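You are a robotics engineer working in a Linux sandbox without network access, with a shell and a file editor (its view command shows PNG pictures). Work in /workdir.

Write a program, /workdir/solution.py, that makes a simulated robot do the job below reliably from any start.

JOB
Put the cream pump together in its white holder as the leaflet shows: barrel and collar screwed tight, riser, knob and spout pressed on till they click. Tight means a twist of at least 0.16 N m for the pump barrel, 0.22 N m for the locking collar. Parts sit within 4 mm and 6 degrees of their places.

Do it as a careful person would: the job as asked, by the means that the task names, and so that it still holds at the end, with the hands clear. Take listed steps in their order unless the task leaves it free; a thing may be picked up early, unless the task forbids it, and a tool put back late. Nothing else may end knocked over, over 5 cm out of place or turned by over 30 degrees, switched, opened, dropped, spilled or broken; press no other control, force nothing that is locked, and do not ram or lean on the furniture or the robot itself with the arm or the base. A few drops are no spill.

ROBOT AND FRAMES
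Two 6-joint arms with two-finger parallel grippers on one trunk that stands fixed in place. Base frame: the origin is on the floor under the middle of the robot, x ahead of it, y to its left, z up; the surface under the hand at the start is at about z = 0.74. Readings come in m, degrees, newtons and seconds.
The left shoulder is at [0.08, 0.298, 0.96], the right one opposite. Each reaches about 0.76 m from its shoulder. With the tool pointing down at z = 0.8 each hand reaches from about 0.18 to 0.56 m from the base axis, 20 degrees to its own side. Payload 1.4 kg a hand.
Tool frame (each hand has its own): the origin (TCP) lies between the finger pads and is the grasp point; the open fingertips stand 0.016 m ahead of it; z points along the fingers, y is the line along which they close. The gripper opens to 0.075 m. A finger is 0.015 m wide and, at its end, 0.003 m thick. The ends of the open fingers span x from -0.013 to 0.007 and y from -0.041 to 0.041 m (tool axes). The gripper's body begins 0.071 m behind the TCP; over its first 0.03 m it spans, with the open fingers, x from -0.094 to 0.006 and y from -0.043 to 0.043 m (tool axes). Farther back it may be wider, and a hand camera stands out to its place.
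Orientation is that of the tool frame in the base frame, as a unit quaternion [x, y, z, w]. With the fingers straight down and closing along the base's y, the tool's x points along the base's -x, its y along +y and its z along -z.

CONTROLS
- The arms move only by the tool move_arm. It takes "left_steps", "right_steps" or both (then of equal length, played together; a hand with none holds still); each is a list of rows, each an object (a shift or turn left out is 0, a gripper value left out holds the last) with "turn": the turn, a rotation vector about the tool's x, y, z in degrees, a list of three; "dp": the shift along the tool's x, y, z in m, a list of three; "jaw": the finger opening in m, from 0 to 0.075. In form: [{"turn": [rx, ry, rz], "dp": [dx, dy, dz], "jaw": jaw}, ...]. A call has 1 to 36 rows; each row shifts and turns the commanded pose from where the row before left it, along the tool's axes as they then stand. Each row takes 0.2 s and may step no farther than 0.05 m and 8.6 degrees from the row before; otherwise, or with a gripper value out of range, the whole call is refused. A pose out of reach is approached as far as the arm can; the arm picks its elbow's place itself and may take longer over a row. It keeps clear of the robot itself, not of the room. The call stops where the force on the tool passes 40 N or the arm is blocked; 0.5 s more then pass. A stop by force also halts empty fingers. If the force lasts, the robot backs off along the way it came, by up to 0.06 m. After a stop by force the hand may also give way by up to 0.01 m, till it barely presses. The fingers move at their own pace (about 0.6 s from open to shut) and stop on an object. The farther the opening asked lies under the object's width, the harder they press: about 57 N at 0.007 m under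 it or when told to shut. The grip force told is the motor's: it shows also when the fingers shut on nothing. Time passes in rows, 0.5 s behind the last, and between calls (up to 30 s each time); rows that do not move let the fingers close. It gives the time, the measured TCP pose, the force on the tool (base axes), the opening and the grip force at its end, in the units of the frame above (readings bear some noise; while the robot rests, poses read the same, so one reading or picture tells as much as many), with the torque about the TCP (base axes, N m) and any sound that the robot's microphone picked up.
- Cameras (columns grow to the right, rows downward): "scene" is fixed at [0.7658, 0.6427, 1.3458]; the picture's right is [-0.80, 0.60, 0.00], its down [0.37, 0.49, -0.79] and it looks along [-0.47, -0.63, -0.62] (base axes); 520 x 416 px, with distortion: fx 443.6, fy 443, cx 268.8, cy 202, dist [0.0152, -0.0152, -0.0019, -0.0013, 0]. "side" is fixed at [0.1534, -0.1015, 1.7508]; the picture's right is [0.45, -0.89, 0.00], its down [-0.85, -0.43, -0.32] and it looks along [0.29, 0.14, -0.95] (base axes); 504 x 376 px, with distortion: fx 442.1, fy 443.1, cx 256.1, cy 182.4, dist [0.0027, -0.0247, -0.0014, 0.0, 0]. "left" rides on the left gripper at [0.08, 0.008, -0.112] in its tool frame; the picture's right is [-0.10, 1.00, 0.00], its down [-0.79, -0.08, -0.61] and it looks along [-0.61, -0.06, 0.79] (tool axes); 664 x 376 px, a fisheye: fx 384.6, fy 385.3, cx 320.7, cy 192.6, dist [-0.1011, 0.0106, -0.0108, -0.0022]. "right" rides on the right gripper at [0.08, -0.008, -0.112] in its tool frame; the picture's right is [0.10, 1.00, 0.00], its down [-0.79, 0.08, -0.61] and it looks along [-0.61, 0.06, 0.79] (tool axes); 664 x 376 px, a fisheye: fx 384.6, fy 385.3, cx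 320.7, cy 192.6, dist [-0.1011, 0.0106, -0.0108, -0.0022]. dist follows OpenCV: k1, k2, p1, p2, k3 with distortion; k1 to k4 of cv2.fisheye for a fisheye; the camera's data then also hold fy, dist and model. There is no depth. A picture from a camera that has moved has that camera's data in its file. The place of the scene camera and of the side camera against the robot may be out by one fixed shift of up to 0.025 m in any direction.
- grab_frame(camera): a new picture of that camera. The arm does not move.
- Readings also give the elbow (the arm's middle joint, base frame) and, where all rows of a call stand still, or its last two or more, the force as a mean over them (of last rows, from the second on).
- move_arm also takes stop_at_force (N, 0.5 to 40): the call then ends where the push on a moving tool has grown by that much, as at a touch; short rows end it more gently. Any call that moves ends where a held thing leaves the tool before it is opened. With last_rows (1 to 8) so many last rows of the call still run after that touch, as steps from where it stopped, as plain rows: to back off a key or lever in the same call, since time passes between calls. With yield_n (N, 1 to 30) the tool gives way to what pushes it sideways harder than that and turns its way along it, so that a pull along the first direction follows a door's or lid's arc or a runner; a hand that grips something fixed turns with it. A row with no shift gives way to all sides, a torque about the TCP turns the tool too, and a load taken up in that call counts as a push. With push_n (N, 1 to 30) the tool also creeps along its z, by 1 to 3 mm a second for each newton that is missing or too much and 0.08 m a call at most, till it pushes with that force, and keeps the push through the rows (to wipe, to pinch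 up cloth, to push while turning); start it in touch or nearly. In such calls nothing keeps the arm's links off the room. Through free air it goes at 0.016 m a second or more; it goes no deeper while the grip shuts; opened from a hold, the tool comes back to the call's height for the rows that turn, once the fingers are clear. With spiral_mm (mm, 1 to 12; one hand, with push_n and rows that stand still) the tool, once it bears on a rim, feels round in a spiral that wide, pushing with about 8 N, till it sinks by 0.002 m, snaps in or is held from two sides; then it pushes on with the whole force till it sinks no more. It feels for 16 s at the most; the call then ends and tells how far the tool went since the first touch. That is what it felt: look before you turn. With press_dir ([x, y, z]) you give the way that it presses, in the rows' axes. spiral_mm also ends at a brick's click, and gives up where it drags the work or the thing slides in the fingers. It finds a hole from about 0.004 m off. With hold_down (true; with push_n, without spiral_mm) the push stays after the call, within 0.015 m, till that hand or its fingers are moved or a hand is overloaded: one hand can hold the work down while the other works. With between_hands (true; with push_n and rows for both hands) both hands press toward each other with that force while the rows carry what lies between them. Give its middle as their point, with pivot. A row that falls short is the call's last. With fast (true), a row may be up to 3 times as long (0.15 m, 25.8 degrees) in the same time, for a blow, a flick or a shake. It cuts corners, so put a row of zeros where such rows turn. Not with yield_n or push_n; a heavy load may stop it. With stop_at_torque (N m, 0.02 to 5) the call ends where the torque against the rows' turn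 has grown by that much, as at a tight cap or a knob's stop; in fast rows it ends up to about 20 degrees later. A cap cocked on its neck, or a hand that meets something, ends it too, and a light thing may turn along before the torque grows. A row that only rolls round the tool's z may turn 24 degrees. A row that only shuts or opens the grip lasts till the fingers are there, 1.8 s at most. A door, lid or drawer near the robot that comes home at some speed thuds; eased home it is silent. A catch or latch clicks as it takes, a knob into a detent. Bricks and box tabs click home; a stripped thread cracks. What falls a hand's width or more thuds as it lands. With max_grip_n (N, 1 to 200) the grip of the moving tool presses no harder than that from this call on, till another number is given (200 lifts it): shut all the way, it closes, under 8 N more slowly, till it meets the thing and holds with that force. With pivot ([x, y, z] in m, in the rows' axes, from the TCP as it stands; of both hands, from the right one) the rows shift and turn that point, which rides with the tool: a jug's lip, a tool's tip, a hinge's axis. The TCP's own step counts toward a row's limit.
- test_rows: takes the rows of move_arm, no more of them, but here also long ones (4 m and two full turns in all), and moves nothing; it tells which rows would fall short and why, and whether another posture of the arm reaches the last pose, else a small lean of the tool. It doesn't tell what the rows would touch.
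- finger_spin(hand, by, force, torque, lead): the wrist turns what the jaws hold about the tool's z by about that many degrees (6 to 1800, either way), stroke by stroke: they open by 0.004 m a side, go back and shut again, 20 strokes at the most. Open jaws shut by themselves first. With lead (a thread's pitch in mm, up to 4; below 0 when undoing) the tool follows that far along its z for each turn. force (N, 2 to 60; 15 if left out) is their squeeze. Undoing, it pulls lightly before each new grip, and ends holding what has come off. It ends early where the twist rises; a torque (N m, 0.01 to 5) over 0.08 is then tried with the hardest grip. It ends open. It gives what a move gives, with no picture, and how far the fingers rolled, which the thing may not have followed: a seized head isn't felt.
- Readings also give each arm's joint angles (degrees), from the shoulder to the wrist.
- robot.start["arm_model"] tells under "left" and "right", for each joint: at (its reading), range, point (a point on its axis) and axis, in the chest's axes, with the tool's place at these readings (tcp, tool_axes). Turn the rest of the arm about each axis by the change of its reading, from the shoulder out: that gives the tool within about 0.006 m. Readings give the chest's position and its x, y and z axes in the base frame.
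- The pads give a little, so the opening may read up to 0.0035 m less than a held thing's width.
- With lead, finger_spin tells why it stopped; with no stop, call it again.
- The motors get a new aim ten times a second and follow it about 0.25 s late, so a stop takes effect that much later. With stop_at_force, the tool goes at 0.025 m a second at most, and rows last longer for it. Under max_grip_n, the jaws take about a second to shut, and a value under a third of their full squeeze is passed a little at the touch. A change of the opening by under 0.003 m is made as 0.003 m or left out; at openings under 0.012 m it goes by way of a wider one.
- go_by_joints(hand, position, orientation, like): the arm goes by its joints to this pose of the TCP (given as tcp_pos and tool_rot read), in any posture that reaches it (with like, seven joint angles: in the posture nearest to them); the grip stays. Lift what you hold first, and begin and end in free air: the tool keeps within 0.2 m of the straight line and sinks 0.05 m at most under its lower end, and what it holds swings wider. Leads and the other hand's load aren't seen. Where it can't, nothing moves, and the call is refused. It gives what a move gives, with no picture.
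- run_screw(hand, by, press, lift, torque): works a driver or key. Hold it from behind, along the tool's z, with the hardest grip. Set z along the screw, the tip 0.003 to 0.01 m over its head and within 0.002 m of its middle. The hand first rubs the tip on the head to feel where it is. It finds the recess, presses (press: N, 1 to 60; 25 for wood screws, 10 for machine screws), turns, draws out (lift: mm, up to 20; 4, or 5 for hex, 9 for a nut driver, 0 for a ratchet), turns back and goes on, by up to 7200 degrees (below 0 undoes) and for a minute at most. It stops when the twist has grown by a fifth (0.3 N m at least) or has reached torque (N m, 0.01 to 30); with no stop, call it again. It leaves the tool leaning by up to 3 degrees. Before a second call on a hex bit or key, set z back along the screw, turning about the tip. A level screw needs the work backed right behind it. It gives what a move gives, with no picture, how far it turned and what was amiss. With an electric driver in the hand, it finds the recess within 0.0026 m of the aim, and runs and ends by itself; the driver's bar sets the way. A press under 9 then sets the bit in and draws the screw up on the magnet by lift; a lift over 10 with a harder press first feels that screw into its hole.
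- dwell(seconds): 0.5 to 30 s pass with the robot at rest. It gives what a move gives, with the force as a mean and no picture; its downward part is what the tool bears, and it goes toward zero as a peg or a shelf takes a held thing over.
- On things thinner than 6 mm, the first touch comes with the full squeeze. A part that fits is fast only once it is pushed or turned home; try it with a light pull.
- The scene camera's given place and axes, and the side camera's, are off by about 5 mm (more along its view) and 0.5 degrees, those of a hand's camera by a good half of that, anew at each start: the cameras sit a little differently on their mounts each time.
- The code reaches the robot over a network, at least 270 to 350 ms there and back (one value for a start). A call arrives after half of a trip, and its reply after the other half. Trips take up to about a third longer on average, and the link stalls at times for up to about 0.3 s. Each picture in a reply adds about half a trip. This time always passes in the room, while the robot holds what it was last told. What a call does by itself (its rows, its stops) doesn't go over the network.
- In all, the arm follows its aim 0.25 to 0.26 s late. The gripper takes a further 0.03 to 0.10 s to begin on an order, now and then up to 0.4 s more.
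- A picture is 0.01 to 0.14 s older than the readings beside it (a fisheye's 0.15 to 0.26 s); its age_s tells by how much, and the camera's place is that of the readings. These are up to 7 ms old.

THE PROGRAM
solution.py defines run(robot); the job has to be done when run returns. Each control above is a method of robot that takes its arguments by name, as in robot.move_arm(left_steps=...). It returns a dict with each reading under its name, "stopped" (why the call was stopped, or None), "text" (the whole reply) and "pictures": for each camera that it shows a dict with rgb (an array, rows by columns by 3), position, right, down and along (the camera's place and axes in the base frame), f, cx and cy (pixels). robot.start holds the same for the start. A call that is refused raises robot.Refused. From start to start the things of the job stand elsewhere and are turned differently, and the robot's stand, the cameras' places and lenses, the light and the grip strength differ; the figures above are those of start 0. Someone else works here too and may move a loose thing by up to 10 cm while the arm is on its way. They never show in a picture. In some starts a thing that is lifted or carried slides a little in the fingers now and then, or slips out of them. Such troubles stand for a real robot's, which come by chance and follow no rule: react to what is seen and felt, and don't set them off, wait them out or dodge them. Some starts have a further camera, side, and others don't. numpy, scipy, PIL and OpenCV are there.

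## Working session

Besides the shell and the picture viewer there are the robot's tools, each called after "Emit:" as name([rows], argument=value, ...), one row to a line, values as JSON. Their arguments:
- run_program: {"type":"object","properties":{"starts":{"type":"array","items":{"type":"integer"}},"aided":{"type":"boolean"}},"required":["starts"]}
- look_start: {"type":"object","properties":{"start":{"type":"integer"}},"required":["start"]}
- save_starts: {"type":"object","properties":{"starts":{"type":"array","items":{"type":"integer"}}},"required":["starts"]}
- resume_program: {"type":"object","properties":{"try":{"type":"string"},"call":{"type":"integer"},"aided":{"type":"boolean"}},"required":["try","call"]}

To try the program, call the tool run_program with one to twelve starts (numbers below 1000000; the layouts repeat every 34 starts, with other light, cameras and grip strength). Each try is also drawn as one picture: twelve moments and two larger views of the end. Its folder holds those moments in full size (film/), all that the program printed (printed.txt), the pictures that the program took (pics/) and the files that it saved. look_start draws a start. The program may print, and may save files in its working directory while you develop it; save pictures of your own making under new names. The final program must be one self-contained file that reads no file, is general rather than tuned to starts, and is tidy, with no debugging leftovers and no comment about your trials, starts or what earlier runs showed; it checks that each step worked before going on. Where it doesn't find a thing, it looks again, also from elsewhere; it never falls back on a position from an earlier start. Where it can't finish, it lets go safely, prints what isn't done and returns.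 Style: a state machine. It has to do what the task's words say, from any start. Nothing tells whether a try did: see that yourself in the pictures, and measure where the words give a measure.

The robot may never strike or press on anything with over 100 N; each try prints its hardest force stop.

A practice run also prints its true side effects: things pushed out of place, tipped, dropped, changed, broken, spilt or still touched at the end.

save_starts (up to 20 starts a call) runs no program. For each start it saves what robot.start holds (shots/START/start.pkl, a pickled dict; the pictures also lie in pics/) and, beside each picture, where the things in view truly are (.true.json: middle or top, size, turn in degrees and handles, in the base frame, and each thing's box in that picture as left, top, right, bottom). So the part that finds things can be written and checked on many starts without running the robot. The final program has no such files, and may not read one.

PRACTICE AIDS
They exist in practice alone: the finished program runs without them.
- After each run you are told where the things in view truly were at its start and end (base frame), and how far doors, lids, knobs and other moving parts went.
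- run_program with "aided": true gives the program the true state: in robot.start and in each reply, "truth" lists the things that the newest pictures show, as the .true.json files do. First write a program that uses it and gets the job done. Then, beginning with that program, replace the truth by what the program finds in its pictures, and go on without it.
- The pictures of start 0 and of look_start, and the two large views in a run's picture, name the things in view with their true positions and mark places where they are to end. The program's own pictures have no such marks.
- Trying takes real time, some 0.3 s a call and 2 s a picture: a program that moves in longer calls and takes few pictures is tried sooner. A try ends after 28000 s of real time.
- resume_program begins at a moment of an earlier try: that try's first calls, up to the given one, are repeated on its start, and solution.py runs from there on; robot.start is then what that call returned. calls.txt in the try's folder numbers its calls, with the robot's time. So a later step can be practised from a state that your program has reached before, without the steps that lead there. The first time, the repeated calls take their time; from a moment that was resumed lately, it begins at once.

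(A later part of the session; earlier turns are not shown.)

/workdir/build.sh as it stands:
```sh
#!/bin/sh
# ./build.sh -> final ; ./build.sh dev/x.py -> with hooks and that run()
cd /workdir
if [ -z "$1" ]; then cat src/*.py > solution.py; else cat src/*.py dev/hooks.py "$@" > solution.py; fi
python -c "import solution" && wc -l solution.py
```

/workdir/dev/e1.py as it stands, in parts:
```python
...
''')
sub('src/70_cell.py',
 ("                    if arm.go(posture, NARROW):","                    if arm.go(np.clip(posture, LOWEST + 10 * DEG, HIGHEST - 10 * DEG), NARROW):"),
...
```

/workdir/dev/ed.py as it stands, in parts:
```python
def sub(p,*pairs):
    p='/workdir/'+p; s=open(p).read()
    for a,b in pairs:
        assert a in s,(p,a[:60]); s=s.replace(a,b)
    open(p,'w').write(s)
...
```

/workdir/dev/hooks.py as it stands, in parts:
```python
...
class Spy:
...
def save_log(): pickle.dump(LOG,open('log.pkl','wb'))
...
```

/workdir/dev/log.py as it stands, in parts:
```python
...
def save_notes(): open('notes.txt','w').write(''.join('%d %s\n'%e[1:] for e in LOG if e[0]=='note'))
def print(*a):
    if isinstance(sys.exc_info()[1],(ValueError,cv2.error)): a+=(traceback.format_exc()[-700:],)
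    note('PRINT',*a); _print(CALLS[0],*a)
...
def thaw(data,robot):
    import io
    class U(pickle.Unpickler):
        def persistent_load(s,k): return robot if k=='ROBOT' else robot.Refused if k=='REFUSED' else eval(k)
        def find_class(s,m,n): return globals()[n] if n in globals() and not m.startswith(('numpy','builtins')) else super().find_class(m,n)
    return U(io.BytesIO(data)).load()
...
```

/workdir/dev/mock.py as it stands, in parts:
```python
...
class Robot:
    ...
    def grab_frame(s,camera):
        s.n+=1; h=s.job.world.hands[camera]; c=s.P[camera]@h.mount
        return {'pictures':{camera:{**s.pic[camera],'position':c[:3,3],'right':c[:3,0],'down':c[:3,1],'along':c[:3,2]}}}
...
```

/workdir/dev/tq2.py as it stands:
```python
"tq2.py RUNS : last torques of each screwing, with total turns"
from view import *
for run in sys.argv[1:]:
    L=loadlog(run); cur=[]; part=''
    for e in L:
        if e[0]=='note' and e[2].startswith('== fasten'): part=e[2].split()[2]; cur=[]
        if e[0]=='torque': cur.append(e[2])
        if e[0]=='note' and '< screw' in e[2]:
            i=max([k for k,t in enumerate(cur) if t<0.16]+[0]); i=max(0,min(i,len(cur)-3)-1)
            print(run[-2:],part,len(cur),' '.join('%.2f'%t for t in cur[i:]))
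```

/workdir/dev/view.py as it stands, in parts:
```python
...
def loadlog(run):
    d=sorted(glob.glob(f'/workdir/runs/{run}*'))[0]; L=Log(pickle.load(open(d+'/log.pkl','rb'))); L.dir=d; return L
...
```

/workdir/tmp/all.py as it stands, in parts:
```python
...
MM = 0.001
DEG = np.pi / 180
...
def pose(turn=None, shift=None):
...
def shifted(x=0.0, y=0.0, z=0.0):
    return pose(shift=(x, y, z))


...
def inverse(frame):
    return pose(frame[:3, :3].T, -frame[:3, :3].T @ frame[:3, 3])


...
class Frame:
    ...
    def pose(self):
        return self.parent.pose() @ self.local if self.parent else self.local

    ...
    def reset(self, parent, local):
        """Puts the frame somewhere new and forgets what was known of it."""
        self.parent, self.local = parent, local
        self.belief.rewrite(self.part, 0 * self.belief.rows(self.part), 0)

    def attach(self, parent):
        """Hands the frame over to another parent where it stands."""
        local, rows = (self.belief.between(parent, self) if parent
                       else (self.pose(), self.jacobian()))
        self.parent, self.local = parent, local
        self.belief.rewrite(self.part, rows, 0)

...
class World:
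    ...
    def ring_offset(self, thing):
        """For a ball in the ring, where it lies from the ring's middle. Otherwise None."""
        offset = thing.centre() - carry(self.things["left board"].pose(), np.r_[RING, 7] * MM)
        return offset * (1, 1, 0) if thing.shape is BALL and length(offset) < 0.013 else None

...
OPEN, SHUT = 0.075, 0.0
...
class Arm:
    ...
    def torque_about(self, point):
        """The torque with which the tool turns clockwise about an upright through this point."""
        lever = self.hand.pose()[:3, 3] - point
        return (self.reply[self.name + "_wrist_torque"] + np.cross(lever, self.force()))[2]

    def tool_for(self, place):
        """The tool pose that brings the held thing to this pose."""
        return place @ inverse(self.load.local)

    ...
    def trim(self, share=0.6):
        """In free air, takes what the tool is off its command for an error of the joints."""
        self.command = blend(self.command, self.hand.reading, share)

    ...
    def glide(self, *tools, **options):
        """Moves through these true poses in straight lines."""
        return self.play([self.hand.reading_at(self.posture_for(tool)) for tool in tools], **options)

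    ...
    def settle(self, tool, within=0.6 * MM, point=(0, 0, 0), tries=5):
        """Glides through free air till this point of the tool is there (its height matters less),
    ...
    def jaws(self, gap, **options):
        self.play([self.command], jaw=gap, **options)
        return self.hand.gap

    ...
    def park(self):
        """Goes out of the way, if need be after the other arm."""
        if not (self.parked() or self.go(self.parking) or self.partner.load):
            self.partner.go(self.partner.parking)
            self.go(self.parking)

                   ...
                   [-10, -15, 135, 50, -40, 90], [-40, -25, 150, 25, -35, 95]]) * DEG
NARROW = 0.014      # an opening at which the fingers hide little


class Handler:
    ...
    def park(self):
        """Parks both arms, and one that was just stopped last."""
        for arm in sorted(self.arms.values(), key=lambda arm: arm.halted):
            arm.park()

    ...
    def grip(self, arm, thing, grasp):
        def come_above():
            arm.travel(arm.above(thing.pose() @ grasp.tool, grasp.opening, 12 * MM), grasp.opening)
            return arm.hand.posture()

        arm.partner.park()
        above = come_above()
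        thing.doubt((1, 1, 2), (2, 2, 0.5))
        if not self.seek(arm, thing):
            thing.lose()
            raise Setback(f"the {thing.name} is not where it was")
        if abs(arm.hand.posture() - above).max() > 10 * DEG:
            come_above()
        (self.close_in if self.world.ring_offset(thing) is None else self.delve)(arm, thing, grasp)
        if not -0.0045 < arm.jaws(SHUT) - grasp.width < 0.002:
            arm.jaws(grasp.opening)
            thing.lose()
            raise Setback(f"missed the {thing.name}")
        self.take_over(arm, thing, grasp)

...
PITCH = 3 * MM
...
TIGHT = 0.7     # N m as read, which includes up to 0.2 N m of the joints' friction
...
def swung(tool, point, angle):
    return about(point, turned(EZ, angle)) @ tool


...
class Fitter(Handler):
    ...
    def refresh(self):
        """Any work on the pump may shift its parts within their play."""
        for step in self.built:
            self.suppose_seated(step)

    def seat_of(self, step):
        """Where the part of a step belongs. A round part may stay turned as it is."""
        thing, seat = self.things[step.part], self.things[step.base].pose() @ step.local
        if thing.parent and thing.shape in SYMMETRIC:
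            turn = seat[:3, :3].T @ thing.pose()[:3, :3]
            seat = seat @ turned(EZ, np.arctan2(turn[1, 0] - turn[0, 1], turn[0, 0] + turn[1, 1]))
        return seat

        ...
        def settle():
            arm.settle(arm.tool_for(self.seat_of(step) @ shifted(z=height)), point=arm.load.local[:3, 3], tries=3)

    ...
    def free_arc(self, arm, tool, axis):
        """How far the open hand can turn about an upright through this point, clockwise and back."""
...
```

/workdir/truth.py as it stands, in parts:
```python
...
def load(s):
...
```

```bash
cd /workdir/dev && cat ed.py && python - <<'E'
from ed import *
sub('70_cell','''        (self.close_in if self.world.ring_offset(thing) is None else self.delve)(arm, thing, grasp)
        if not -0.0045 < arm.jaws(SHUT) - grasp.width < 0.002:''','''        in_ring = self.world.ring_offset(thing) is not None
        (self.delve if in_ring else self.close_in)(arm, thing, grasp)
        if not -0.0045 < arm.jaws(SHUT, max_grip_n=GENTLE if in_ring else FIRM) - grasp.width < 0.002:''')
sub('70_cell','''NARROW = 0.014      # an opening at which the fingers hide little
''','''NARROW = 0.014      # an opening at which the fingers hide little
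GENTLE, FIRM = 5, 200       # newtons; a firm grip at the edge of the pads squeezes a ball out
''')
E
python tq2.py 041 2>&1 | tail -30; cd ..; for d in runs/041_*; do echo "== $d"; grep -E "< (peck|feel|lower) |NOT SEEN|measure False|watch .* False|  > move" $d/notes.txt | grep -v "lower True" | cut -c1-130; done
```

```text
def sub(p,*pairs):
    p='/workdir/'+p; s=open(p).read()
    for a,b in pairs:
        assert a in s,(p,a[:60]); s=s.replace(a,b)
    open(p,'w').write(s)
def cut(p,a,b,new):
    "replace from marker a up to (not including) marker b (None = end)"
    p='/workdir/'+p; s=open(p).read(); i=s.index(a); j=s.index(b,i+1) if b else len(s); open(p,'w').write(s[:i]+new+s[j:])
41 barrel 71 0.00 0.07 0.21 0.40 0.39 0.36 0.72
41 collar 71 0.10 0.13 0.29 0.33 0.49 0.73
== runs/041_start102
310   > move_arm None heard: snap
442   < peck True [ 0.2 -0.2 -0.1  0.9 -0.2 28.3] strain [ 0.7 -0.8  1.7] F [1. 1. 0.] gap 55.4
482   < peck False [-0.1  0.9  0.   0.3  0.4 16. ] strain [2.2 0.5 4.7] F [-2. -2.  4.] gap 55.4
482   < lower False [-0.1  0.9  0.   0.3  0.4 16. ] strain [2.2 0.5 4.7] F [-2. -2.  4.] gap 55.4
529   < peck True [-0.1  0.   0.   1.1 -0.6 28.1] strain [ 0.4 -0.2  2.2] F [1. 0. 1.] gap 55.4
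725   > move_arm None heard: snap
782   > move_arm None heard: snap
== runs/041_start103
182   < lower False [-0.1 -0.  -0.  -0.6 -1.1 37.1] strain [-0.5  1.3  3.1] F [ 0. -1. -1.] gap 11.9
396   > move_arm None heard: snap
532   < peck True [-0.1  0.   0.   0.3 -0.8 12.4] strain [-0.7 -0.3  2.6] F [-1.  0.  1.] gap 55.4
767   > move_arm None heard: snap
817   < peck True [-0.3 -0.2 -0.1  0.1  0.2  6. ] strain [ 0.3 -0.   0.9] F [ 0. -1.  2.] gap 23.8
828   > move_arm None heard: snap
== runs/041_start104
330   > move_arm None heard: snap
435   < peck True [ 0.1 -0.1 -0.  -0.1 -0.4 30.4] strain [-0.4  0.4  0.8] F [ 0. -1.  1.] gap 13.1
496   < peck True [-0.1 -0.2 -0.   0.3 -0.6 27.3] strain [-0.6 -0.2  1.1] F [-0. -1.  1.] gap 55.7
683   > move_arm None heard: snap
730   < peck True [ 0.   0.1 -0.2  1.2 -0.2  7.9] strain [-0.2 -1.2  2.3] F [-0.  1.  3.] gap 23.9
742   > move_arm None heard: snap
== runs/041_start105
432   > move_arm None heard: snap
601   < peck True [-0.1 -0.3  0.2  0.5 -0.3 38.5] strain [-0.4 -0.3  0.8] F [ 5. -2.  1.] gap 55.4
614   < peck True [ 0.2 -0.2  0.1  0.2  0.5 14.7] strain [ 0.5 -0.2  2.5] F [ 1. -0.  0.] gap 55.4
815   > move_arm None heard: snap
860   < peck True [-0.1  0.1 -0.2  0.5 -0.7  4.9] strain [-0.8 -0.6 -0.1] F [6. 4. 1.] gap 23.8
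872   > move_arm None heard: snap
== runs/041_start106
82   < feel True [ 0.3 -0.2 -0.1 -1.9  0.9  3.4] strain [0.2 0.2 0.2] F [ 1. -0. -3.] gap 30.8
338   > move_arm None heard: snap
391   < peck True [-0.   0.4 -0.  -2.5  0.4 84.2] strain [0.8 0.5 2.2] F [1. 1. 2.] gap 22.6
693   > move_arm None heard: snap
740   > move_arm None heard: snap
== runs/041_start107
83   < feel False [-0.   0.2  0.2  0.6  0.5  6.2] strain [-2.3  2.5  3.9] F [-5. -1.  6.] gap 30.7
83   < lower False [-0.   0.2  0.2  0.6  0.5  6.2] strain [-2.3  2.5  3.9] F [-5. -1.  6.] gap 30.7
359   > move_arm None heard: snap
497   < peck True [ 0.   0.  -0.2  0.4 -0.4 23.3] strain [-0.4 -0.3  1.8] F [-0.  1.  0.] gap 55.5
703   > move_arm None heard: snap
768   > move_arm None heard: snap
== runs/041_start111
366   > move_arm None heard: snap
520   < peck True [ 0.4 -0.1 -0.  -0.5 -0.2 14.1] strain [-0.3  0.5  2.9] F [ 0. -0.  2.] gap 55.7
705   > move_arm None heard: snap
752   < peck True [-0.   0.   0.1  0.1 -0.   8.2] strain [-0.  -0.1  2.6] F [0. 0. 1.] gap 23.6
767   > move_arm None heard: snap
== runs/041_start116
97     NOT SEEN
351   > move_arm None heard: snap
682   > move_arm None heard: snap
731   > move_arm None heard: snap
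== runs/041_start127
323   > move_arm None heard: snap
341     NOT SEEN
380     NOT SEEN
676   < peck True [-0.   0.1  0.   0.3  0.3  5.2] strain [-0.5  0.1  1.1] F [-6. -4. -1.] gap 34.9
692   > move_arm None heard: snap
738   < peck True [ 0.4  0.3  0.  -1.  -0.2  8. ] strain [-0.3  1.   2.5] F [0. 1. 1.] gap 23.9
750   > move_arm None heard: snap
== runs/041_start129
46     NOT SEEN
48     NOT SEEN
159   < peck True [-0.1 -0.  -0.   0.  -0.7 18.3] strain [-0.3 -0.6  3.1] F [-1.  0.  1.] gap 12.0
502   > move_arm None heard: snap
622   < peck True [ 0.2 -0.1 -0.   0.8  0.7 30. ] strain [-0.   0.8  2.2] F [-0.  3.  0.] gap 12.9
712   < peck True [ 0.1  0.1 -0.2  0.6  0.4 27.2] strain [ 0.4 -0.7  2.1] F [-3. -1. -1.] gap 55.7
724   < peck True [ 0.1  0.1  0.3 -0.1 -1.5 13.8] strain [-0.5 -0.2  1.8] F [1. 0. 2.] gap 55.7
935   > move_arm None heard: snap
980   > move_arm None heard: snap
== runs/041_start131
100   > move_arm stopped in row 3 (left hand): the held thing left the tool; the commanded pose is now the measured one stopped in
164     NOT SEEN
167   > move_arm stopped in row 1 (left hand): the held thing left the tool; the commanded pose is now the measured one stopped in
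249   < measure False [0. 0. 0. 0. 0. 0.] strain [-0.5  0.4  0.5] F [-0.  1.  2.] gap 74.8
331   < measure False [0. 0. 0. 0. 0. 0.] strain [-0.1  0.4 -0.1] F [-3.  2.  1.] gap 75.0
== runs/041_start133
343   > move_arm None heard: snap
519   < peck True [-0.4 -0.1  0.1 -1.5 -0.  26.4] strain [-1.1 -0.2  1.9] F [ 3. -2.  0.] gap 55.6
710   > move_arm None heard: snap
757   > move_arm None heard: snapTraceback (most recent call last):
  File "<stdin>", line 2, in <module>
  File "/workdir/dev/ed.py", line 2, in sub
    p='/workdir/'+p; s=open(p).read()
                       ~~~~^^^
FileNotFoundError: [Errno 2] No such file or directory: '/workdir/70_cell'
```

```bash
cd /workdir/dev && python - <<'E'
from ed import *
sub('src/70_cell.py',('''        (self.close_in if self.world.ring_offset(thing) is None else self.delve)(arm, thing, grasp)
        if not -0.0045 < arm.jaws(SHUT) - grasp.width < 0.002:''','''        in_ring = self.world.ring_offset(thing) is not None
        (self.delve if in_ring else self.close_in)(arm, thing, grasp)
        if not -0.0045 < arm.jaws(SHUT, max_grip_n=GENTLE if in_ring else FIRM) - grasp.width < 0.002:'''),
('''NARROW = 0.014      # an opening at which the fingers hide little
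''','''NARROW = 0.014      # an opening at which the fingers hide little
GENTLE, FIRM = 5, 200       # newtons; a firm grip at the edge of the pads squeezes a ball out
'''))
E
cat tq2.py; python tq2.py $(cd ../runs; ls -d 041_*) 2>&1 | tail -30; cd ..; sed -n '/fetch second ball/,/advance second/p' runs/041_start103/notes.txt | cut -c1-150; sed -n '/insert body/,/advance body/p' runs/041_start107/notes.txt | cut -c1-150
```

```text
"tq2.py RUNS : last torques of each screwing, with total turns"
from view import *
for run in sys.argv[1:]:
    L=loadlog(run); cur=[]; part=''
    for e in L:
        if e[0]=='note' and e[2].startswith('== fasten'): part=e[2].split()[2]; cur=[]
        if e[0]=='torque': cur.append(e[2])
        if e[0]=='note' and '< screw' in e[2]:
            i=max([k for k,t in enumerate(cur) if t<0.16]+[0]); i=max(0,min(i,len(cur)-3)-1)
            print(run[-2:],part,len(cur),' '.join('%.2f'%t for t in cur[i:]))
02 barrel 71 0.00 0.07 0.21 0.40 0.39 0.36 0.72
02 collar 71 0.10 0.13 0.29 0.33 0.49 0.73
03 barrel 70 0.09 0.09 0.23 0.35 0.34 0.41 0.72
03 collar 103 0.08 0.15 0.17 0.28 0.29 0.25 0.32 0.28 0.31 0.29 0.34 0.34 0.36 0.41 0.38 0.42 0.45 0.43 0.48 0.51 0.49 0.46 0.56 0.49 0.61 0.71
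04 barrel 74 0.13 0.16 0.36 0.41 0.39 0.44 0.41 0.53 0.91
04 collar 69 0.11 0.10 0.10 0.72
05 barrel 75 0.07 0.09 0.26 0.26 0.28 0.35 0.32 0.38 0.36 0.53 0.80
05 collar 69 0.10 0.11 0.14 1.18
06 barrel 71 0.09 0.13 0.19 0.34 0.31 0.39 0.77
06 collar 69 0.15 0.14 0.16 0.22 0.73
07 barrel 72 0.11 0.15 0.32 0.30 0.34 0.35 0.37 0.87
07 collar 69 0.13 0.06 0.16 0.75
11 barrel 71 0.11 0.10 0.20 0.31 0.25 0.65 0.90
11 collar 69 0.10 0.10 0.15 0.82
16 barrel 72 0.11 0.14 0.35 0.41 0.43 0.41 0.43 0.70
16 collar 69 0.12 0.14 0.14 0.74
27 barrel 72 0.12 0.16 0.28 0.37 0.31 0.37 0.47 0.96
27 collar 69 0.13 0.13 0.14 0.80
29 barrel 73 0.12 0.15 0.30 0.29 0.35 0.34 0.69 0.84
29 collar 69 0.12 0.11 0.10 0.76
33 barrel 74 0.10 0.09 0.28 0.30 0.28 0.37 0.40 0.40 0.42 0.72
33 collar 69 0.05 0.02 0.11 1.16
110 == fetch second ball t=234 cpu=61 mem=339
113     look l 
116     look l second ball 0.57/13 second ball [352. 362. 755.] t0 y0
118     look l second ball 0.45/14 second ball [353. 362. 755.] t0 y0
120   < grip strain [ 0.7 -0.8  0.3] F [-3.  0.  1.] gap 11.9 off [ 0.1 -0.   0.1  0.3  1.  -0.3]
122     look l second ball 0.76/9 [  99.3 -129.7  -17.4    1.3   -0.1   20.8]
122 == insert second ball t=255 cpu=61 mem=339
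124     look l second ball 0.65/9 [  99.3 -129.7  -17.4    1.2   -0.2   21.1]
125     look l body 0.72/64 second ball 0.65/8 [  0.9  -0.5 -29.7  37.2   2.2  65.7]
129     look l body 0.69/80 second ball 0.45/8 [ -0.3   0.1 -29.8  34.8  -0.9  45.6]
132   < align None [ 0.  -0.1 -0.   0.4  0.2 41. ] strain [-0.  -0.2 -0.2] F [ 2. -0. -3.] gap 11.9
132   < offer None [ 0.  -0.1 -0.   0.4  0.2 41. ] strain [-0.  -0.2 -0.2] F [ 2. -0. -3.] gap 11.9
182   < lower False [-0.1 -0.  -0.  -0.6 -1.1 37.1] strain [-0.5  1.3  3.1] F [ 0. -1. -1.] gap 11.9
185     look l second ball 0.65/9 [  99.4 -129.9  -17.2    0.1   -0.2   22.9]
186     look l body 0.70/75 second ball 0.63/8 [  0.1  -0.1 -29.6  34.7  -0.2  54. ]
190     look l body 0.68/74 second ball 0.57/9 [  0.3  -0.1 -29.6  35.5   0.7  52.2]
194     look l body 0.69/78 second ball 0.55/8 [ -0.3   0.1 -29.7  34.8  -0.3  47.3]
196   < align None [ 0.   0.1  0.  -0.5 -0.2 41.4] strain [-0.   0.2 -0. ] F [-6.  3. -1.] gap 11.9
196   < offer None [ 0.   0.1  0.  -0.5 -0.2 41.4] strain [-0.   0.2 -0. ] F [-6.  3. -1.] gap 11.9
198   < lower True [ 0.   0.1 -0.  -0.5 -0.3 35.6] strain [0.  0.3 1.6] F [ 3. -3.  1.] gap 11.9
198 == fasten second ball t=340 cpu=64 mem=339
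198 == check second ball t=340 cpu=64 mem=339
201   < watch left True
202     look l body 0.67/106 body [488.   2. 770.] t0 y-90
202   < measure True [0. 0. 0. 0. 0. 0.] strain [-0.5  0.3  0.6] F [ 0. -1.  1.] gap 74.5
202 == advance second ball t=349 cpu=65 mem=339
55 == insert body t=156 cpu=48 mem=339
57     look r body 0.63/70 [165.6 -69.8  -0.1 -23.2  25.4  37.2]
58     look r holder 0.56/199 body 0.62/70 [ 0.2 -0.4 -0.6  2.8 -1.9 27.7]
59   < watch left True
60     look l holder 0.58/181 body 0.50/38 [-0.4  1.7  0.2  0.9 -1.3 27.8]
64     look r holder 0.51/205 body 0.58/69 [ 0.1 -1.5 -0.7  0.4  0.5 18. ]
65     look l holder 0.56/173 body 0.53/44 [ 0.9 -2.2 -1.9  5.7  6.8 14.4]
69     look r holder 0.52/193 body 0.55/77 [-0.1  0.2  0.7 -4.4 -4.7 20.2]
70     look l holder 0.56/171 body 0.55/41 [ 0.3 -0.3 -0.3  0.8  0.6 17.8]
71   < align None [ 0.2 -0.2  0.3  0.2  0.1 17. ] strain [ 0.1 -0.   0.1] F [ 3.  1. -2.] gap 30.7
71   < offer None [ 0.2 -0.2  0.3  0.2  0.1 17. ] strain [ 0.1 -0.   0.1] F [ 3.  1. -2.] gap 30.7
75   > feel [ 0.1 -0.1  0.3 -0.3 -0.5  5. ] strain [-0.4  0.4  5. ] F [ 2.  1. 10.] gap 30.7
83   < feel False [-0.   0.2  0.2  0.6  0.5  6.2] strain [-2.3  2.5  3.9] F [-5. -1.  6.] gap 30.7
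83   < lower False [-0.   0.2  0.2  0.6  0.5  6.2] strain [-2.3  2.5  3.9] F [-5. -1.  6.] gap 30.7
86     look r body 0.53/78 [165.9 -69.6   0.2 -23.2  25.1  36.9]
87     look r holder 0.48/183 body 0.53/78 [-0.1  1.2  1.6 -5.1 -5.8 25.9]
88   < watch left True
89     look l holder 0.43/102 body 0.60/41 [-0.4  1.3  1.9 -5.7 -4.8 26.3]
93     look r holder 0.52/210 body 0.61/68 [-0.  -0.3 -0.1  1.5 -1.9 16.7]
94     look l holder 0.52/102 body 0.60/43 [-0.1 -0.3 -0.1  1.4 -1.8 16.5]
98     look r holder 0.55/203 body 0.58/69 [ 0.3 -0.  -0.3 -0.   2.1 19.3]
99     look l holder 0.56/102 body 0.59/43 [ 0.3  0.  -0.3 -0.1  2.2 19.2]
102   < align None [-0.1 -0.1  0.1  0.2 -0.8 16.9] strain [-0.3 -0.   0. ] F [ 2.  1. -2.] gap 30.7
102   < offer None [-0.1 -0.1  0.1  0.2 -0.8 16.9] strain [-0.3 -0.   0. ] F [ 2.  1. -2.] gap 30.7
107   < lower True [-0.1  0.1  0.1 -0.7 -0.7 -0.1] strain [-0.1  0.7  2.9] F [-3. -3.  4.] gap 30.7
107 == fasten body t=235 cpu=53 mem=339
107 == check body t=235 cpu=53 mem=339
111     look l holder 0.53/123 body 0.59/48 [-0.4  0.3 -0.3  0.1 -0.4  0.4]
111   < measure True [-0.4  0.3 -0.3  0.1 -0.4 -0.6] strain [-0.1 -0.1 -0.3] F [ 1.  1. -2.] gap 41.8
111 == advance body t=239 cpu=53 mem=339
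```

```bash
cd /workdir/dev && cat tq.py; python - <<'E'
from view import *
import os
for run in sorted(os.listdir('../runs')):
    if run[:3] not in ('034','035','037','041'): continue
    try: L=loadlog(run)
    except Exception: continue
    cur=[];part=''
    for e in L:
        if e[0]=='note' and e[2].startswith('== fasten'): part=e[2].split()[2]; cur=[]
        if e[0]=='torque': cur.append(e[2])
        if e[0]=='note' and '< screw' in e[2] and part=='collar':
            ang=0;careful=0;t=0;A=[]
            for x in cur:
                careful=4 if t>0.23 else careful-1
                ang+=1.5 if t>0.5 else 2.5 if careful>0 else 16; t=x; A.append(ang)
            big=[(a,x) for a,x in zip(A,cur) if x>0.2]
            print(run,len(cur),'total %.0f'%ang,'first>0.2 at %.0f'%big[0][0],'n',len(big),'last %.2f'%cur[-1], 'max before 1050: %.2f'%max([x for a,x in zip(A,cur) if a<1050]+[0]))
E
```

```text
"tq.py RUN from to : torque trace"
from view import *
for run,a,b in [x.split(':') for x in sys.argv[1:]]:
    L=loadlog(run); C={e[1]:e for e in L if e[0]=='call'}; print(run); out=[]; last=None
    for e in L:
        if e[0]=='torque' and int(a)<=e[1]<=int(b):
            c=C[e[1]]; n='left' if 'left_steps' in c[3] else 'right'; r=c[4]
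            out.append(('\n %d| '%e[1] if last!=e[1]-1 else '')+'%.2f/%.0f/%.0f'%(e[2],r[n+'_tcp_pos'][2]*1e3%100,r[n+'_force'][2])); last=e[1]
    print(' '.join(out))
034_start49 69 total 1104 first>0.2 at 1104 n 1 last 0.86 max before 1050: 0.16
034_start50 69 total 1104 first>0.2 at 1104 n 1 last 0.98 max before 1050: 0.16
034_start51 69 total 1104 first>0.2 at 1104 n 1 last 0.93 max before 1050: 0.18
034_start52 72 total 1110 first>0.2 at 1104 n 4 last 0.97 max before 1050: 0.15
034_start54 45 total 666 first>0.2 at 336 n 2 last 1.13 max before 1050: 1.13
034_start54 32 total 512 first>0.2 at 512 n 1 last 0.61 max before 1050: 0.61
034_start55 72 total 879 first>0.2 at 832 n 21 last 0.55 max before 1050: 0.55
034_start57 100 total 1060 first>0.2 at 912 n 38 last 0.56 max before 1050: 0.47
035_start62 92 total 1106 first>0.2 at 880 n 25 last 0.77 max before 1050: 0.30
035_start64 69 total 1104 first>0.2 at 1104 n 1 last 0.83 max before 1050: 0.14
035_start66 69 total 1104 first>0.2 at 1104 n 1 last 1.05 max before 1050: 0.15
035_start67 91 total 1037 first>0.2 at 976 n 31 last 0.72 max before 1050: 0.72
035_start73 71 total 1094 first>0.2 at 1088 n 4 last 0.70 max before 1050: 0.18
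035_start76 74 total 1112 first>0.2 at 1104 n 6 last 0.73 max before 1050: 0.17
035_start77 69 total 1104 first>0.2 at 1104 n 1 last 1.00 max before 1050: 0.14
035_start79 69 total 1104 first>0.2 at 1104 n 1 last 0.73 max before 1050: 0.16
035_start82 70 total 1106 first>0.2 at 1104 n 2 last 0.76 max before 1050: 0.20
037_start83 69 total 1104 first>0.2 at 1104 n 1 last 0.79 max before 1050: 0.16
037_start84 80 total 1102 first>0.2 at 1056 n 14 last 0.73 max before 1050: 0.15
037_start85 69 total 1104 first>0.2 at 1104 n 1 last 0.78 max before 1050: 0.19
037_start86 69 total 1104 first>0.2 at 1104 n 1 last 0.92 max before 1050: 0.16
037_start87 69 total 1104 first>0.2 at 1104 n 1 last 0.85 max before 1050: 0.18
037_start90 70 total 1106 first>0.2 at 1104 n 2 last 0.72 max before 1050: 0.18
037_start92 131 total 1173 first>0.2 at 1008 n 68 last 0.75 max before 1050: 0.40
037_start94 73 total 1098 first>0.2 at 1088 n 6 last 0.77 max before 1050: 0.17
037_start99 78 total 1110 first>0.2 at 816 n 13 last 0.77 max before 1050: 0.30
041_start102 71 total 1096 first>0.2 at 1088 n 4 last 0.73 max before 1050: 0.20
041_start103 103 total 978 first>0.2 at 832 n 47 last 0.71 max before 1050: 0.71
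041_start104 69 total 1104 first>0.2 at 1104 n 1 last 0.72 max before 1050: 0.16
041_start105 69 total 1104 first>0.2 at 1104 n 1 last 1.18 max before 1050: 0.17
041_start106 69 total 1104 first>0.2 at 1088 n 2 last 0.73 max before 1050: 0.17
041_start107 69 total 1104 first>0.2 at 1104 n 1 last 0.75 max before 1050: 0.14
041_start111 69 total 1104 first>0.2 at 1104 n 1 last 0.82 max before 1050: 0.16
041_start116 69 total 1104 first>0.2 at 1104 n 1 last 0.74 max before 1050: 0.18
041_start127 69 total 1104 first>0.2 at 1104 n 1 last 0.80 max before 1050: 0.17
041_start129 69 total 1104 first>0.2 at 1104 n 1 last 0.76 max before 1050: 0.16
041_start133 69 total 1104 first>0.2 at 1104 n 1 last 1.16 max before 1050: 0.13
```

```bash
cd /workdir; sed -n '/insert cover/,/advance collar/p' runs/041_start103/notes.txt | cut -c1-150; ls runs/041_start103/film
```

```text
495 == insert cover t=822 cpu=96 mem=339
497     look r cover 0.65/200 [-168.8    0.5   60.9    1.6   -0.    19.8]
498     look r body 0.00/0 cover 0.64/200 [ -0.6  -0.3   0.1   1.2  -1.1 165.7]
499   < watch left True
500     look l body 0.61/24 cover 0.70/90 [ -0.2  -1.2  -0.3   1.2  -0.4 165.1]
504     look r body 0.00/0 cover 0.65/200 [ -0.1   0.2   0.3  -0.1   0.4 158. ]
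505     look l body 0.60/25 cover 0.71/91 [ -0.1   0.1   0.3  -0.2   0.5 157.9]
506     look r body 0.00/0 cover 0.64/200 [ -0.1   0.2   0.3  -0.3   0.6 158. ]
507     look l body 0.59/25 cover 0.72/90 [ -0.1   0.1   0.3  -0.3   0.6 158. ]
508   < align None [ 0.2  0.3  0.3  0.   0.3 63. ] strain [ 0.1 -0.  -0. ] F [8. 3. 1.] gap 55.4
508   < offer None [ 0.2  0.3  0.3  0.   0.3 63. ] strain [ 0.1 -0.  -0. ] F [8. 3. 1.] gap 55.4
524   > peck [ 0.4  0.5  0.4 -1.4  0.1 14.9] strain [-0.   1.2  4.5] F [-0. -0.  0.] gap 55.4
529     look r body 0.82/8 cover 0.66/137 [ -0.3   0.2  -0.2  -0.8   0.3 116.6]
530     look l body 0.60/25 cover 0.60/95 [ -0.2   0.2  -0.3  -0.6   0.4 116.8]
531   < align None [-0.1  0.1 -0.2 -0.4 -0.  20.9] strain [-0.   0.2  0.2] F [ 3. -0. -1.] gap 55.4
532   < peck True [-0.1  0.   0.   0.3 -0.8 12.4] strain [-0.7 -0.3  2.6] F [-1.  0.  1.] gap 55.4
536   < lower True [ 0.1  0.1  0.  -0.3  0.6  0.6] strain [0.6 0.2 3.6] F [ 1. -0.  3.] gap 55.4
536 == fasten cover t=874 cpu=99 mem=339
536 == check cover t=874 cpu=99 mem=339
540     look l body 0.62/25 cover 0.59/84 [ 0.1 11.  -0.2 -1.8  0.4 95.6]
540   < measure True [ 0.1 11.  -0.2 -1.8  0.4  0.6] strain [ 0.5  0.2 -0.1] F [-1. -0. -2.] gap 66.4
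540 == advance cover t=878 cpu=99 mem=339
540 PRINT The cover is in place.
540 == plan collar t=878 cpu=99 mem=339
540   plan collar [ 390. -105.  750.] t1 y-1 | left cost 3.6 at [ 0.  0. 12.] tilt 29>30 seat
540 == fetch collar t=878 cpu=100 mem=339
543     look l collar 0.56/59 collar [ 391. -105.  750.] t1 y-1
545     look l collar 0.61/63 collar [ 391. -105.  750.] t1 y-1
547     look l collar 0.58/64 collar [ 391. -105.  750.] t1 y-1
549   < grip strain [ 0.  -0.3 -0.7] F [-1.  1.  0.] gap 47.3 off [-0.  -0.   0.2 -0.3  0.5  1.3]
551     look l collar 0.59/50 [ -76.7 -133.4   20.5    3.2    0.2   20. ]
551 == insert collar t=902 cpu=102 mem=339
553     look l collar 0.76/51 [ -76.7 -132.8   20.2    3.2   -0.    20. ]
554     look l barrel 0.59/41 collar 0.76/51 [ -0.8   1.1 120.2  -0.3  -3.  156.9]
555   < watch right True
556     look r barrel 0.53/41 collar 0.72/26 [ -1.4  -0.4 120.3  -0.1  -2.3 156.5]
560     look l barrel 0.57/42 collar 0.75/51 [  0.4   0.9 120.4   0.8   1.5 149.4]
561     look r barrel 0.46/51 collar 0.72/25 [  0.3   0.9 120.4   0.8   1.4 149.5]
564   < align None [-0.  -0.1  0.   0.2 -0.5 61.5] strain [ 0.2 -0.1  0.4] F [ 7. -4.  0.] gap 47.3
564   < offer None [-0.  -0.1  0.   0.2 -0.5 61.5] strain [ 0.2 -0.1  0.4] F [ 7. -4.  0.] gap 47.3
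578   < lower True [-0.3 -0.3 -0.   0.6 -0.7 10.4] strain [ 0.7 -0.2  4.4] F [ 3. -1.  6.] gap 47.3
578 == fasten collar t=940 cpu=104 mem=339
713   < screw None [ 0.1 -0.9  0.   5.7 -3.5  2.1] strain [ 0.5 -1.1  3.5] F [-8.  3.  6.] gap 47.6
713 == check collar t=1141 cpu=105 mem=339
718   < watch left True
719     look l barrel 0.80/10 collar 0.76/41 [-0.3 -0.6  0.   0.   0.  90.3]
719   < measure True [-0.3 -0.6  0.   0.   0.   2.7] strain [-0.1  0.3  0.7] F [0. 0. 2.] gap 74.8
719 == advance collar t=1152 cpu=106 mem=339
00_0s.png
01_50s.png
02_97s.png
03_175s.png
04_251s.png
05_349s.png
06_431s.png
07_601s.png
08_822s.png
09_1016s.png
10_1188s.png
11_1327s.png
```

```bash
cd /workdir/dev && python - <<'E'
from view import *
for run in ('041_start103','035_start67','035_start62','037_start92','037_start99','034_start55','034_start57','037_start84'):
    L=loadlog(run)
    cur=[];part=''
    for e in L:
        if e[0]=='note' and e[2].startswith('== fasten'): part=e[2].split()[2]; cur=[]
        if e[0]=='torque': cur.append((e[1],e[2]))
        if e[0]=='note' and ('measure' in e[2]) and part in('cover','collar'): print(run,part,e[2][:70])
        if e[0]=='note' and '< screw' in e[2] and part=='collar':
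            ang=0;careful=0;t=0;out=[];last=0
            for c,x in cur:
                careful=4 if t>0.23 else careful-1
                ang+=1.5 if t>0.5 else 2.5 if careful>0 else 16; t=x
                if ang>700: out.append(('| %d@%.0f: '%(c,ang) if c!=last+1 else '')+'%.0f'%(x*100))
                last=c
            print('  ',' '.join(out))
E
cat ../src/15_models.py | sed -n 1,58p
```

```text
041_start103 cover   < measure True [ 0.1 11.  -0.2 -1.8  0.4  0.6] strain [ 0.5  0.2 -0.
   17 12 | 650@736: 10 12 15 10 13 17 25 21 28 21 27 30 31 38 34 39 38 51 38 45 44 49 49 38 50 47 53 53 56 56 | 686@886: 12 12 8 15 17 28 29 25 32 28 31 29 34 34 36 41 38 42 45 43 48 51 49 46 56 49 61 71
041_start103 collar   < measure True [-0.3 -0.6  0.   0.   0.   2.7] strain [-0.1  0.3  0.
035_start67 cover   < measure True [ 0.1 11.3 -0.  -1.8  0.3  0.4] strain [ 0.3  0.1 -0.
   10 13 | 619@736: 8 5 11 8 13 14 8 12 12 11 9 11 11 | 636@944: 12 13 31 22 24 32 29 34 34 33 34 44 42 45 48 50 60 66 58 48 52 48 56 55 59 65 64 66 55 62 61 63 72
035_start67 collar   < measure True [-0.8  0.1 -0.  -0.1  0.2  1.4] strain [ 0.2 -0.  -0.
035_start62 cover   < measure True [ 2.9 10.5  0.1 -2.1  0.5  0.3] strain [ 0.  -0.1 -0.
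   8 11 13 | 689@752: 11 11 11 6 12 10 12 | 702@864: 9 22 19 21 25 25 23 19 17 22 17 22 | 718@975: 13 18 15 17 30 16 24 23 24 25 25 27 32 25 32 38 34 34 38 | 743@1076: 9 1 8 14 28 46 60 77
035_start62 collar   < measure True [-1.1  0.1  0.  -0.2  0.2  0.4] strain [-0.3 -0.3  0.
037_start92 cover   < measure True [-1.   9.1 -0.  -1.6  0.2  1. ] strain [-0.3 -0.2  0.
   9 9 | 733@736: 11 12 9 10 9 14 11 12 12 7 11 6 12 | 751@944: 10 15 15 18 26 22 16 24 23 24 28 25 22 30 29 28 40 32 22 22 23 26 26 30 34 25 23 20 27 28 29 24 25 30 27 28 29 28 29 26 30 32 27 27 25 28 33 23 28 28 30 37 27 23 28 30 26 30 32 | 815@1146: 26 36 42 49 63 64 47 43 29 39 56 58 69 75
037_start92 collar   < measure True [-1.3  0.4 -0.   0.1  0.3  0.9] strain [-0.4  0.6  0.
037_start99 cover   < measure True [ 1.  11.   0.3 -1.6  0.3 -0.3] strain [-0.4 -0.5 -0.
   10 12 8 7 7 10 | 654@800: 15 20 18 19 18 15 17 19 17 23 22 30 20 20 18 20 18 | 677@1018: 12 12 17 15 23 29 42 45 57 63 66 77
037_start99 collar   < measure True [-0.8  0.2 -0.  -0.3  0.1  1. ] strain [ 0.3 -0.5 -0.
034_start55 cover   < measure True [ 1.5 10.  -0.1 -1.9  0.4  0.4] strain [ 0.  -0.1  0.
   7 6 6 8 4 8 12 | 617@816: 15 30 24 35 36 42 43 51 41 38 34 33 33 30 34 42 49 44 43 51 54 55
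034_start55 collar   < measure True [-1.2 -1.2 -0.  -0.2 -0.1  2.9] strain [ 0.5 -0.4 -0.
034_start57 cover   < measure True [ 1.2  9.4 -0.1 -1.6  0.3  0.3] strain [ 0.1 -0.1 -0.
   10 11 12 9 10 13 | 722@800: 9 12 14 10 14 18 19 26 24 22 27 26 24 31 29 36 34 38 38 40 37 41 40 42 47 44 35 42 43 47 43 42 | 759@974: 10 12 8 9 12 17 29 27 32 35 32 36 40 47 43 49 42 47 56
034_start57 collar   < measure True [-0.9  0.4  0.  -0.2  0.2  1.4] strain [ 0.1 -0.4  0.
037_start84 cover   < measure True [-0.4  9.7  0.8 -1.5  0.4  0.6] strain [ 0.2 -0.5 -0.
   8 7 | 645@736: 13 12 13 12 9 15 13 9 9 | 660@880: 15 10 8 12 9 6 6 14 13 | 675@1024: 12 12 21 29 19 29 23 27 31 30 32 39 44 49 57 59 73
037_start84 collar   < measure True [-0.6 -1.3 -0.  -0.3  0.3  1.3] strain [-0.2 -0.   0.
# The parts stand on z = 0. Holder, body and cover have x toward the riser's end.
BARREL_X, RISER_X = -29.0, 35.0

HOLDER = Shape("plain", [box(-72, 72, -42.6, 42.6, -7, 0), box(-66.8, 8.8, -38.3, 38.3, 0, 10),
                         box(8.8, 66.8, -30.2, 30.2, 0, 10)],
               [box(-55.6, -2.4, -26.7, 26.7, 0, 10), box(-2.4, 55.6, -18.7, 18.7, 0, 10)], step=3)
POCKET = Shape("dark", [box(-58, 0, -29, 29, 9, 10), box(0, 58, -21, 21, 9, 10)], step=6)      # its mouth
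BODY = Shape("dark", [box(-55, -3.2, -25.9, 25.9, 0, 20.2), box(-3.2, 55, -18, 18, 0, 20.2),
                      post(32.6, 20.2, 30.4, BARREL_X), post(31.8, 20.2, 41.5, RISER_X)],
             [post(16.3, 16, 30.4, BARREL_X), post(22.7, 22, 41.5, RISER_X)])
BALL = Shape("chrome", [Sphere(14, 7)], step=1.2)
BARREL = Shape("plain", [post(41.2, 0, 85.4), post(34.1, 85.4, 101)],
               [post(34, 0, 12), post(29.5, 12, 101)])
RISER = Shape("plain", [post(22, 0, 108.6), post(15.9, 108.6, 121.2)], [post(9.3, 0, 121.2)])
SPRING = Shape("coil", [post(24, 0, 55)])
PLUNGER = Shape("plain", [post(25.6, 0, 13.6), post(13.9, 13.6, 64.8), post(8, 64.8, 75)],
                marks=[post(25.6, 4.7, 8.8)])
COVER = Shape("plain", [box(-59.3, 60.7, -28.1, 28.1, 9.5, 12.9), box(-59.3, 60.7, -28.1, -25.3, 0, 9.5),
                        box(-59.3, 60.7, 25.3, 28.1, 0, 9.5)],
              [post(diameter, *span, x) for diameter, x in ((34.9, BARREL_X), (23.9, RISER_X))
               for span in ((9.5, 12.9), (0, 9.5))])
COLLAR = Shape("dark", [post(49.5, 0, 20.4)], [post(35, 0, 16.5), post(15.4, 16.5, 20.4)])
KNOB = Shape("red", [post(28.6, 0, 14.2), post(35.3, 14.2, 22.3)])
SPOUT = Shape("dark", [post(24.4, 0, 27.4), Cylinder(10.3, (0, 0, 22), (0, -52.6, 22)),
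                       Cylinder(10.3, (0, -50.6, 22), (0, -56, 15.4)), post(10.3, 7.6, 17.4, 0, -56)])

PLATE = box(-120, 120, -100, 100, -8, 0)
BOARD = Shape("blue", [PLATE], step=6)
RING = (-10, 57)        # a rest on the left board that a ball can lie in
LEFT_RESTS = Shape("plain", [post(14, 0, 16, 65, 57), post(36.5, 0, 9.5, *RING),
                             post(14, 0, 8, -85, 57), post(14, 0, 8, -85, 17)],
                   [post(27, 0, 9.5, *RING)])
RIGHT_RESTS = Shape("plain", [post(31, 0, 20, 0, 50), post(22, 0, 16, 75, 75),
                              box(65, 85, 35, 41, 0, 31)])
SCREWS = Shape("plain", [post(8, -1, 0.5, 66, y) for y in (-36.6, 36.6)])
LEAFLET = Shape("plain", [Hull(rectangle(-210, 210, -96, 96, 0), rectangle(-210, 210, -2, 2, 265))],
                step=12)
CHEST = Shape("dark", [box(0, 166, -440, 440, 800, 860)], step=12)
NECK = Shape("dark", [post(100, 860, 1300)], step=12)
NEIGHBOUR = Shape("plain", [box(200, 900, -150, 150, 740, 850)], step=50)       # the work of others


def finger(side, opening=0.0):
    """The solids of one finger in the tool's axes."""
    levels = [(-6.1, 5.9, 0, 2.75, 16), (-28.7, 5.5, 0.7, 7.6, -9.8), (-39.1, 5.3, 1.6, 12.3, -21),
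              (-57.4, 6, 3.2, 17.1, -34), (-95, 6.7, 3.2, 22.2, -48.5), (-95, 7.4, 4, 24.9, -62)]
    faces = [rectangle(x0, x1, side * (y0 + opening / 2), side * (y1 + opening / 2), z)
             for x0, x1, y0, y1, z in levels]
    return [Hull(a, b) for a, b in zip(faces, faces[1:])]


FINGERS = {side: Shape("dark", finger(side), step=3) for side in (-1, 1)}
FINGERTIPS = {side: finger(side)[0].skin(3.5 * MM) for side in (-1, 1)}
PALM = Shape("dark", [box(-96, 8, -56, 56, -88, -60), post(62, -200, -88, -44)], step=6)
CAMERA = Shape("dark", [box(-14, 70, -10, 10, -126, -112), box(64, 98, -20, 20, -132, -98)], step=4)
LINKS = {1: Shape("plain", [post(90, 70, 290)], step=15),
         2: Shape("plain", [Cylinder(90, (-30, 0, 0), (-60, 0, 245))], step=12),
         3: Shape("dark", [box(-92, 34, -36, 36, -34, 106)], step=8)}
```

```bash
cd /workdir/dev && python view.py 041_start103 540p,554p,556p,719p cover 0.16; cp ../tmp/a.png ../tmp/b.png; python - <<'E'
from view import *
L=loadlog('041_start103')
print([(e[1],list(e[4]['pictures'])[0][0]) for e in L if e[0]=='call' and 'pictures' in e[4] and e[1]>535])
E
```

```text
[(540, 'l'), (543, 'l'), (545, 'l'), (547, 'l'), (551, 'l'), (553, 'l'), (554, 'l'), (556, 'r'), (560, 'l'), (561, 'r'), (719, 'l'), (722, 'r'), (725, 'r'), (728, 'r'), (731, 'r'), (733, 'r'), (734, 'r'), (736, 'l'), (740, 'r'), (741, 'l'), (771, 'l'), (774, 'r'), (776, 'r'), (778, 'r'), (780, 'r'), (782, 'r'), (788, 'r'), (790, 'r'), (791, 'r'), (793, 'l'), (797, 'r'), (798, 'l'), (802, 'r'), (803, 'l'), (812, 'r'), (813, 'l'), (832, 'l')]
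```

```bash
cd /workdir
python - <<'E'
import json,glob
f=glob.glob('shots/0/pics/*right*.true.json')+glob.glob('shots/0/pics/*scene*.true.json')
d=json.load(open(f[-1])); print(type(d)); L=d if isinstance(d,list) else d[list(d)[0]]
print([e for e in L if 'collar' in str(e) or 'barrel' in str(e)])
E
grep -n "== plan\|== fasten" runs/041_start104/notes.txt
```

```text
<class 'dict'>
18:44 == plan body t=107 cpu=47 mem=341
36:74 == fasten body t=183 cpu=53 mem=341
42:78 == plan first ball t=187 cpu=54 mem=341
57:96 == fasten first ball t=225 cpu=58 mem=341
64:100 == plan second ball t=231 cpu=59 mem=341
79:120 == fasten second ball t=263 cpu=63 mem=341
86:124 == plan barrel t=270 cpu=64 mem=341
97:149 == plan barrel t=314 cpu=75 mem=379
115:169 == fasten barrel t=353 cpu=81 mem=379
123:284 == plan riser t=547 cpu=83 mem=379
145:318 == fasten riser t=599 cpu=90 mem=379
153:334 == plan spring t=615 cpu=91 mem=379
175:376 == fasten spring t=677 cpu=97 mem=379
182:382 == plan plunger t=692 cpu=98 mem=379
213:443 == fasten plunger t=778 cpu=105 mem=379
219:447 == plan cover t=782 cpu=106 mem=379
244:503 == fasten cover t=865 cpu=110 mem=379
250:507 == plan collar t=869 cpu=111 mem=379
268:542 == fasten collar t=926 cpu=114 mem=379
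276:640 == plan knob t=1098 cpu=116 mem=379
294:667 == fasten knob t=1136 cpu=118 mem=379
306:692 == plan spout t=1175 cpu=121 mem=379
331:732 == fasten spout t=1228 cpu=126 mem=379Traceback (most recent call last):
  File "<stdin>", line 4, in <module>
TypeError: 'float' object is not iterable
```

```bash
cd /workdir && python - <<'E'
import json,glob
f=glob.glob('shots/0/pics/*scene*.true.json')
d=json.load(open(f[-1])); print(list(d))
for k,v in d.items():
    if isinstance(v,list) and v and isinstance(v[0],dict): print([e for e in v if 'collar' in str(e) or 'barrel' in str(e)])
E
cd dev; cat > x25.py <<'E'
SNAP,SKIP=447,True
def run(robot):
    robot=Spy(robot)
    try:
        L=pickle.load(open('/workdir/runs/041_start104/log.pkl','rb')); e=[e for e in L if e[0]=='snap' and e[1]==SNAP and e[2]=='plan'][0]
        job=thaw(e[3],robot); CALLS[0]=SNAP; del L
        if SKIP: job.steps.pop(0)
        state=job.plan
        while state.__name__!='fasten': state=state()
        self,arm,step=job.fitter,job.arm,job.step
        arm.partner.park()
        thing, hand, seat = arm.load, arm.hand, self.seat_of(step)
        self.refresh()
        tool, axis, top = arm.tool_for(seat), seat[:3, 3], min(self.height(step), step.low * MM)
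        end, start = self.free_arc(arm, shifted(z=top / 2) @ tool, axis)
        angle, turned_by, torque, fine = 0, 0, 0, False
        def path(first, last, press=0):
            height = max(top - turned_by / (2 * np.pi) * PITCH, 0) - press
            angles = np.linspace(first, last, 2 + int(abs(last - first) / (7 * DEG)))[1:]
            return [shifted(z=height) @ swung(tool, axis, angle) for angle in angles]
        def truth():
            robot.grab_frame(camera=arm.name); t=[t for t in robot.truth if 'collar' in str(t)]
            return {k:v for k,v in t[0].items() if k.startswith(('mid','turn'))} if t else None
        print('start',truth())
        while torque < 0.8 and turned_by<1300*DEG:
            piece=(16 if turned_by<1040*DEG else 3)*DEG
            if angle - piece < end or (piece<5*DEG and not fine):
                fine=piece<5*DEG
                arm.glide(*path(angle, angle)); arm.jaws(arm.grasp.opening - 2 * MM); thing.attach(self.things[step.base])
                arm.glide(*path(angle, start)); arm.trim(); arm.settle(*path(start, start), 1 * MM, tries=2); arm.jaws(SHUT)
                thing.reset(hand, inverse(hand.pose()) @ thing.pose()); angle = start
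            arm.glide(*path(angle, angle - piece, 5 * MM))
            angle, turned_by, torque = angle - piece, turned_by + piece, arm.torque_about(axis)
            if fine: print('%.0f %.2f'%(turned_by/DEG,torque),*(truth() or {}).values())
        arm.glide(*path(angle, angle)); arm.jaws(arm.grasp.opening - 2 * MM); print('let go',truth())
    except BaseException: print(traceback.format_exc()[-900:])
    save_log(); save_notes()
E
cd .. && ./build.sh dev/log.py dev/x25.py
```

```text
['time_s', 'things']
[{'name': 'pump barrel', 'centre': [0.465, 0.327, 0.798], 'size': [0.041, 0.041, 0.101], 'yaw': -75.0, 'tilt': 0, 'foot_top_z': [0.748, 0.849], 'box': [293, 278, 323, 340]}, {'name': 'locking collar', 'centre': [0.6, 0.008, 0.75], 'size': [0.049, 0.049, 0.02], 'yaw': -3.0, 'tilt': 0, 'foot_top_z': [0.74, 0.76], 'box': [129, 240, 157, 266]}]
2710 solution.py
```

```bash
cd /workdir && sed -i "s/k.startswith(('mid','turn'))/k in ('centre','yaw','tilt')/" dev/x25.py && ./build.sh dev/log.py dev/x25.py
```

```text
2710 solution.py
```

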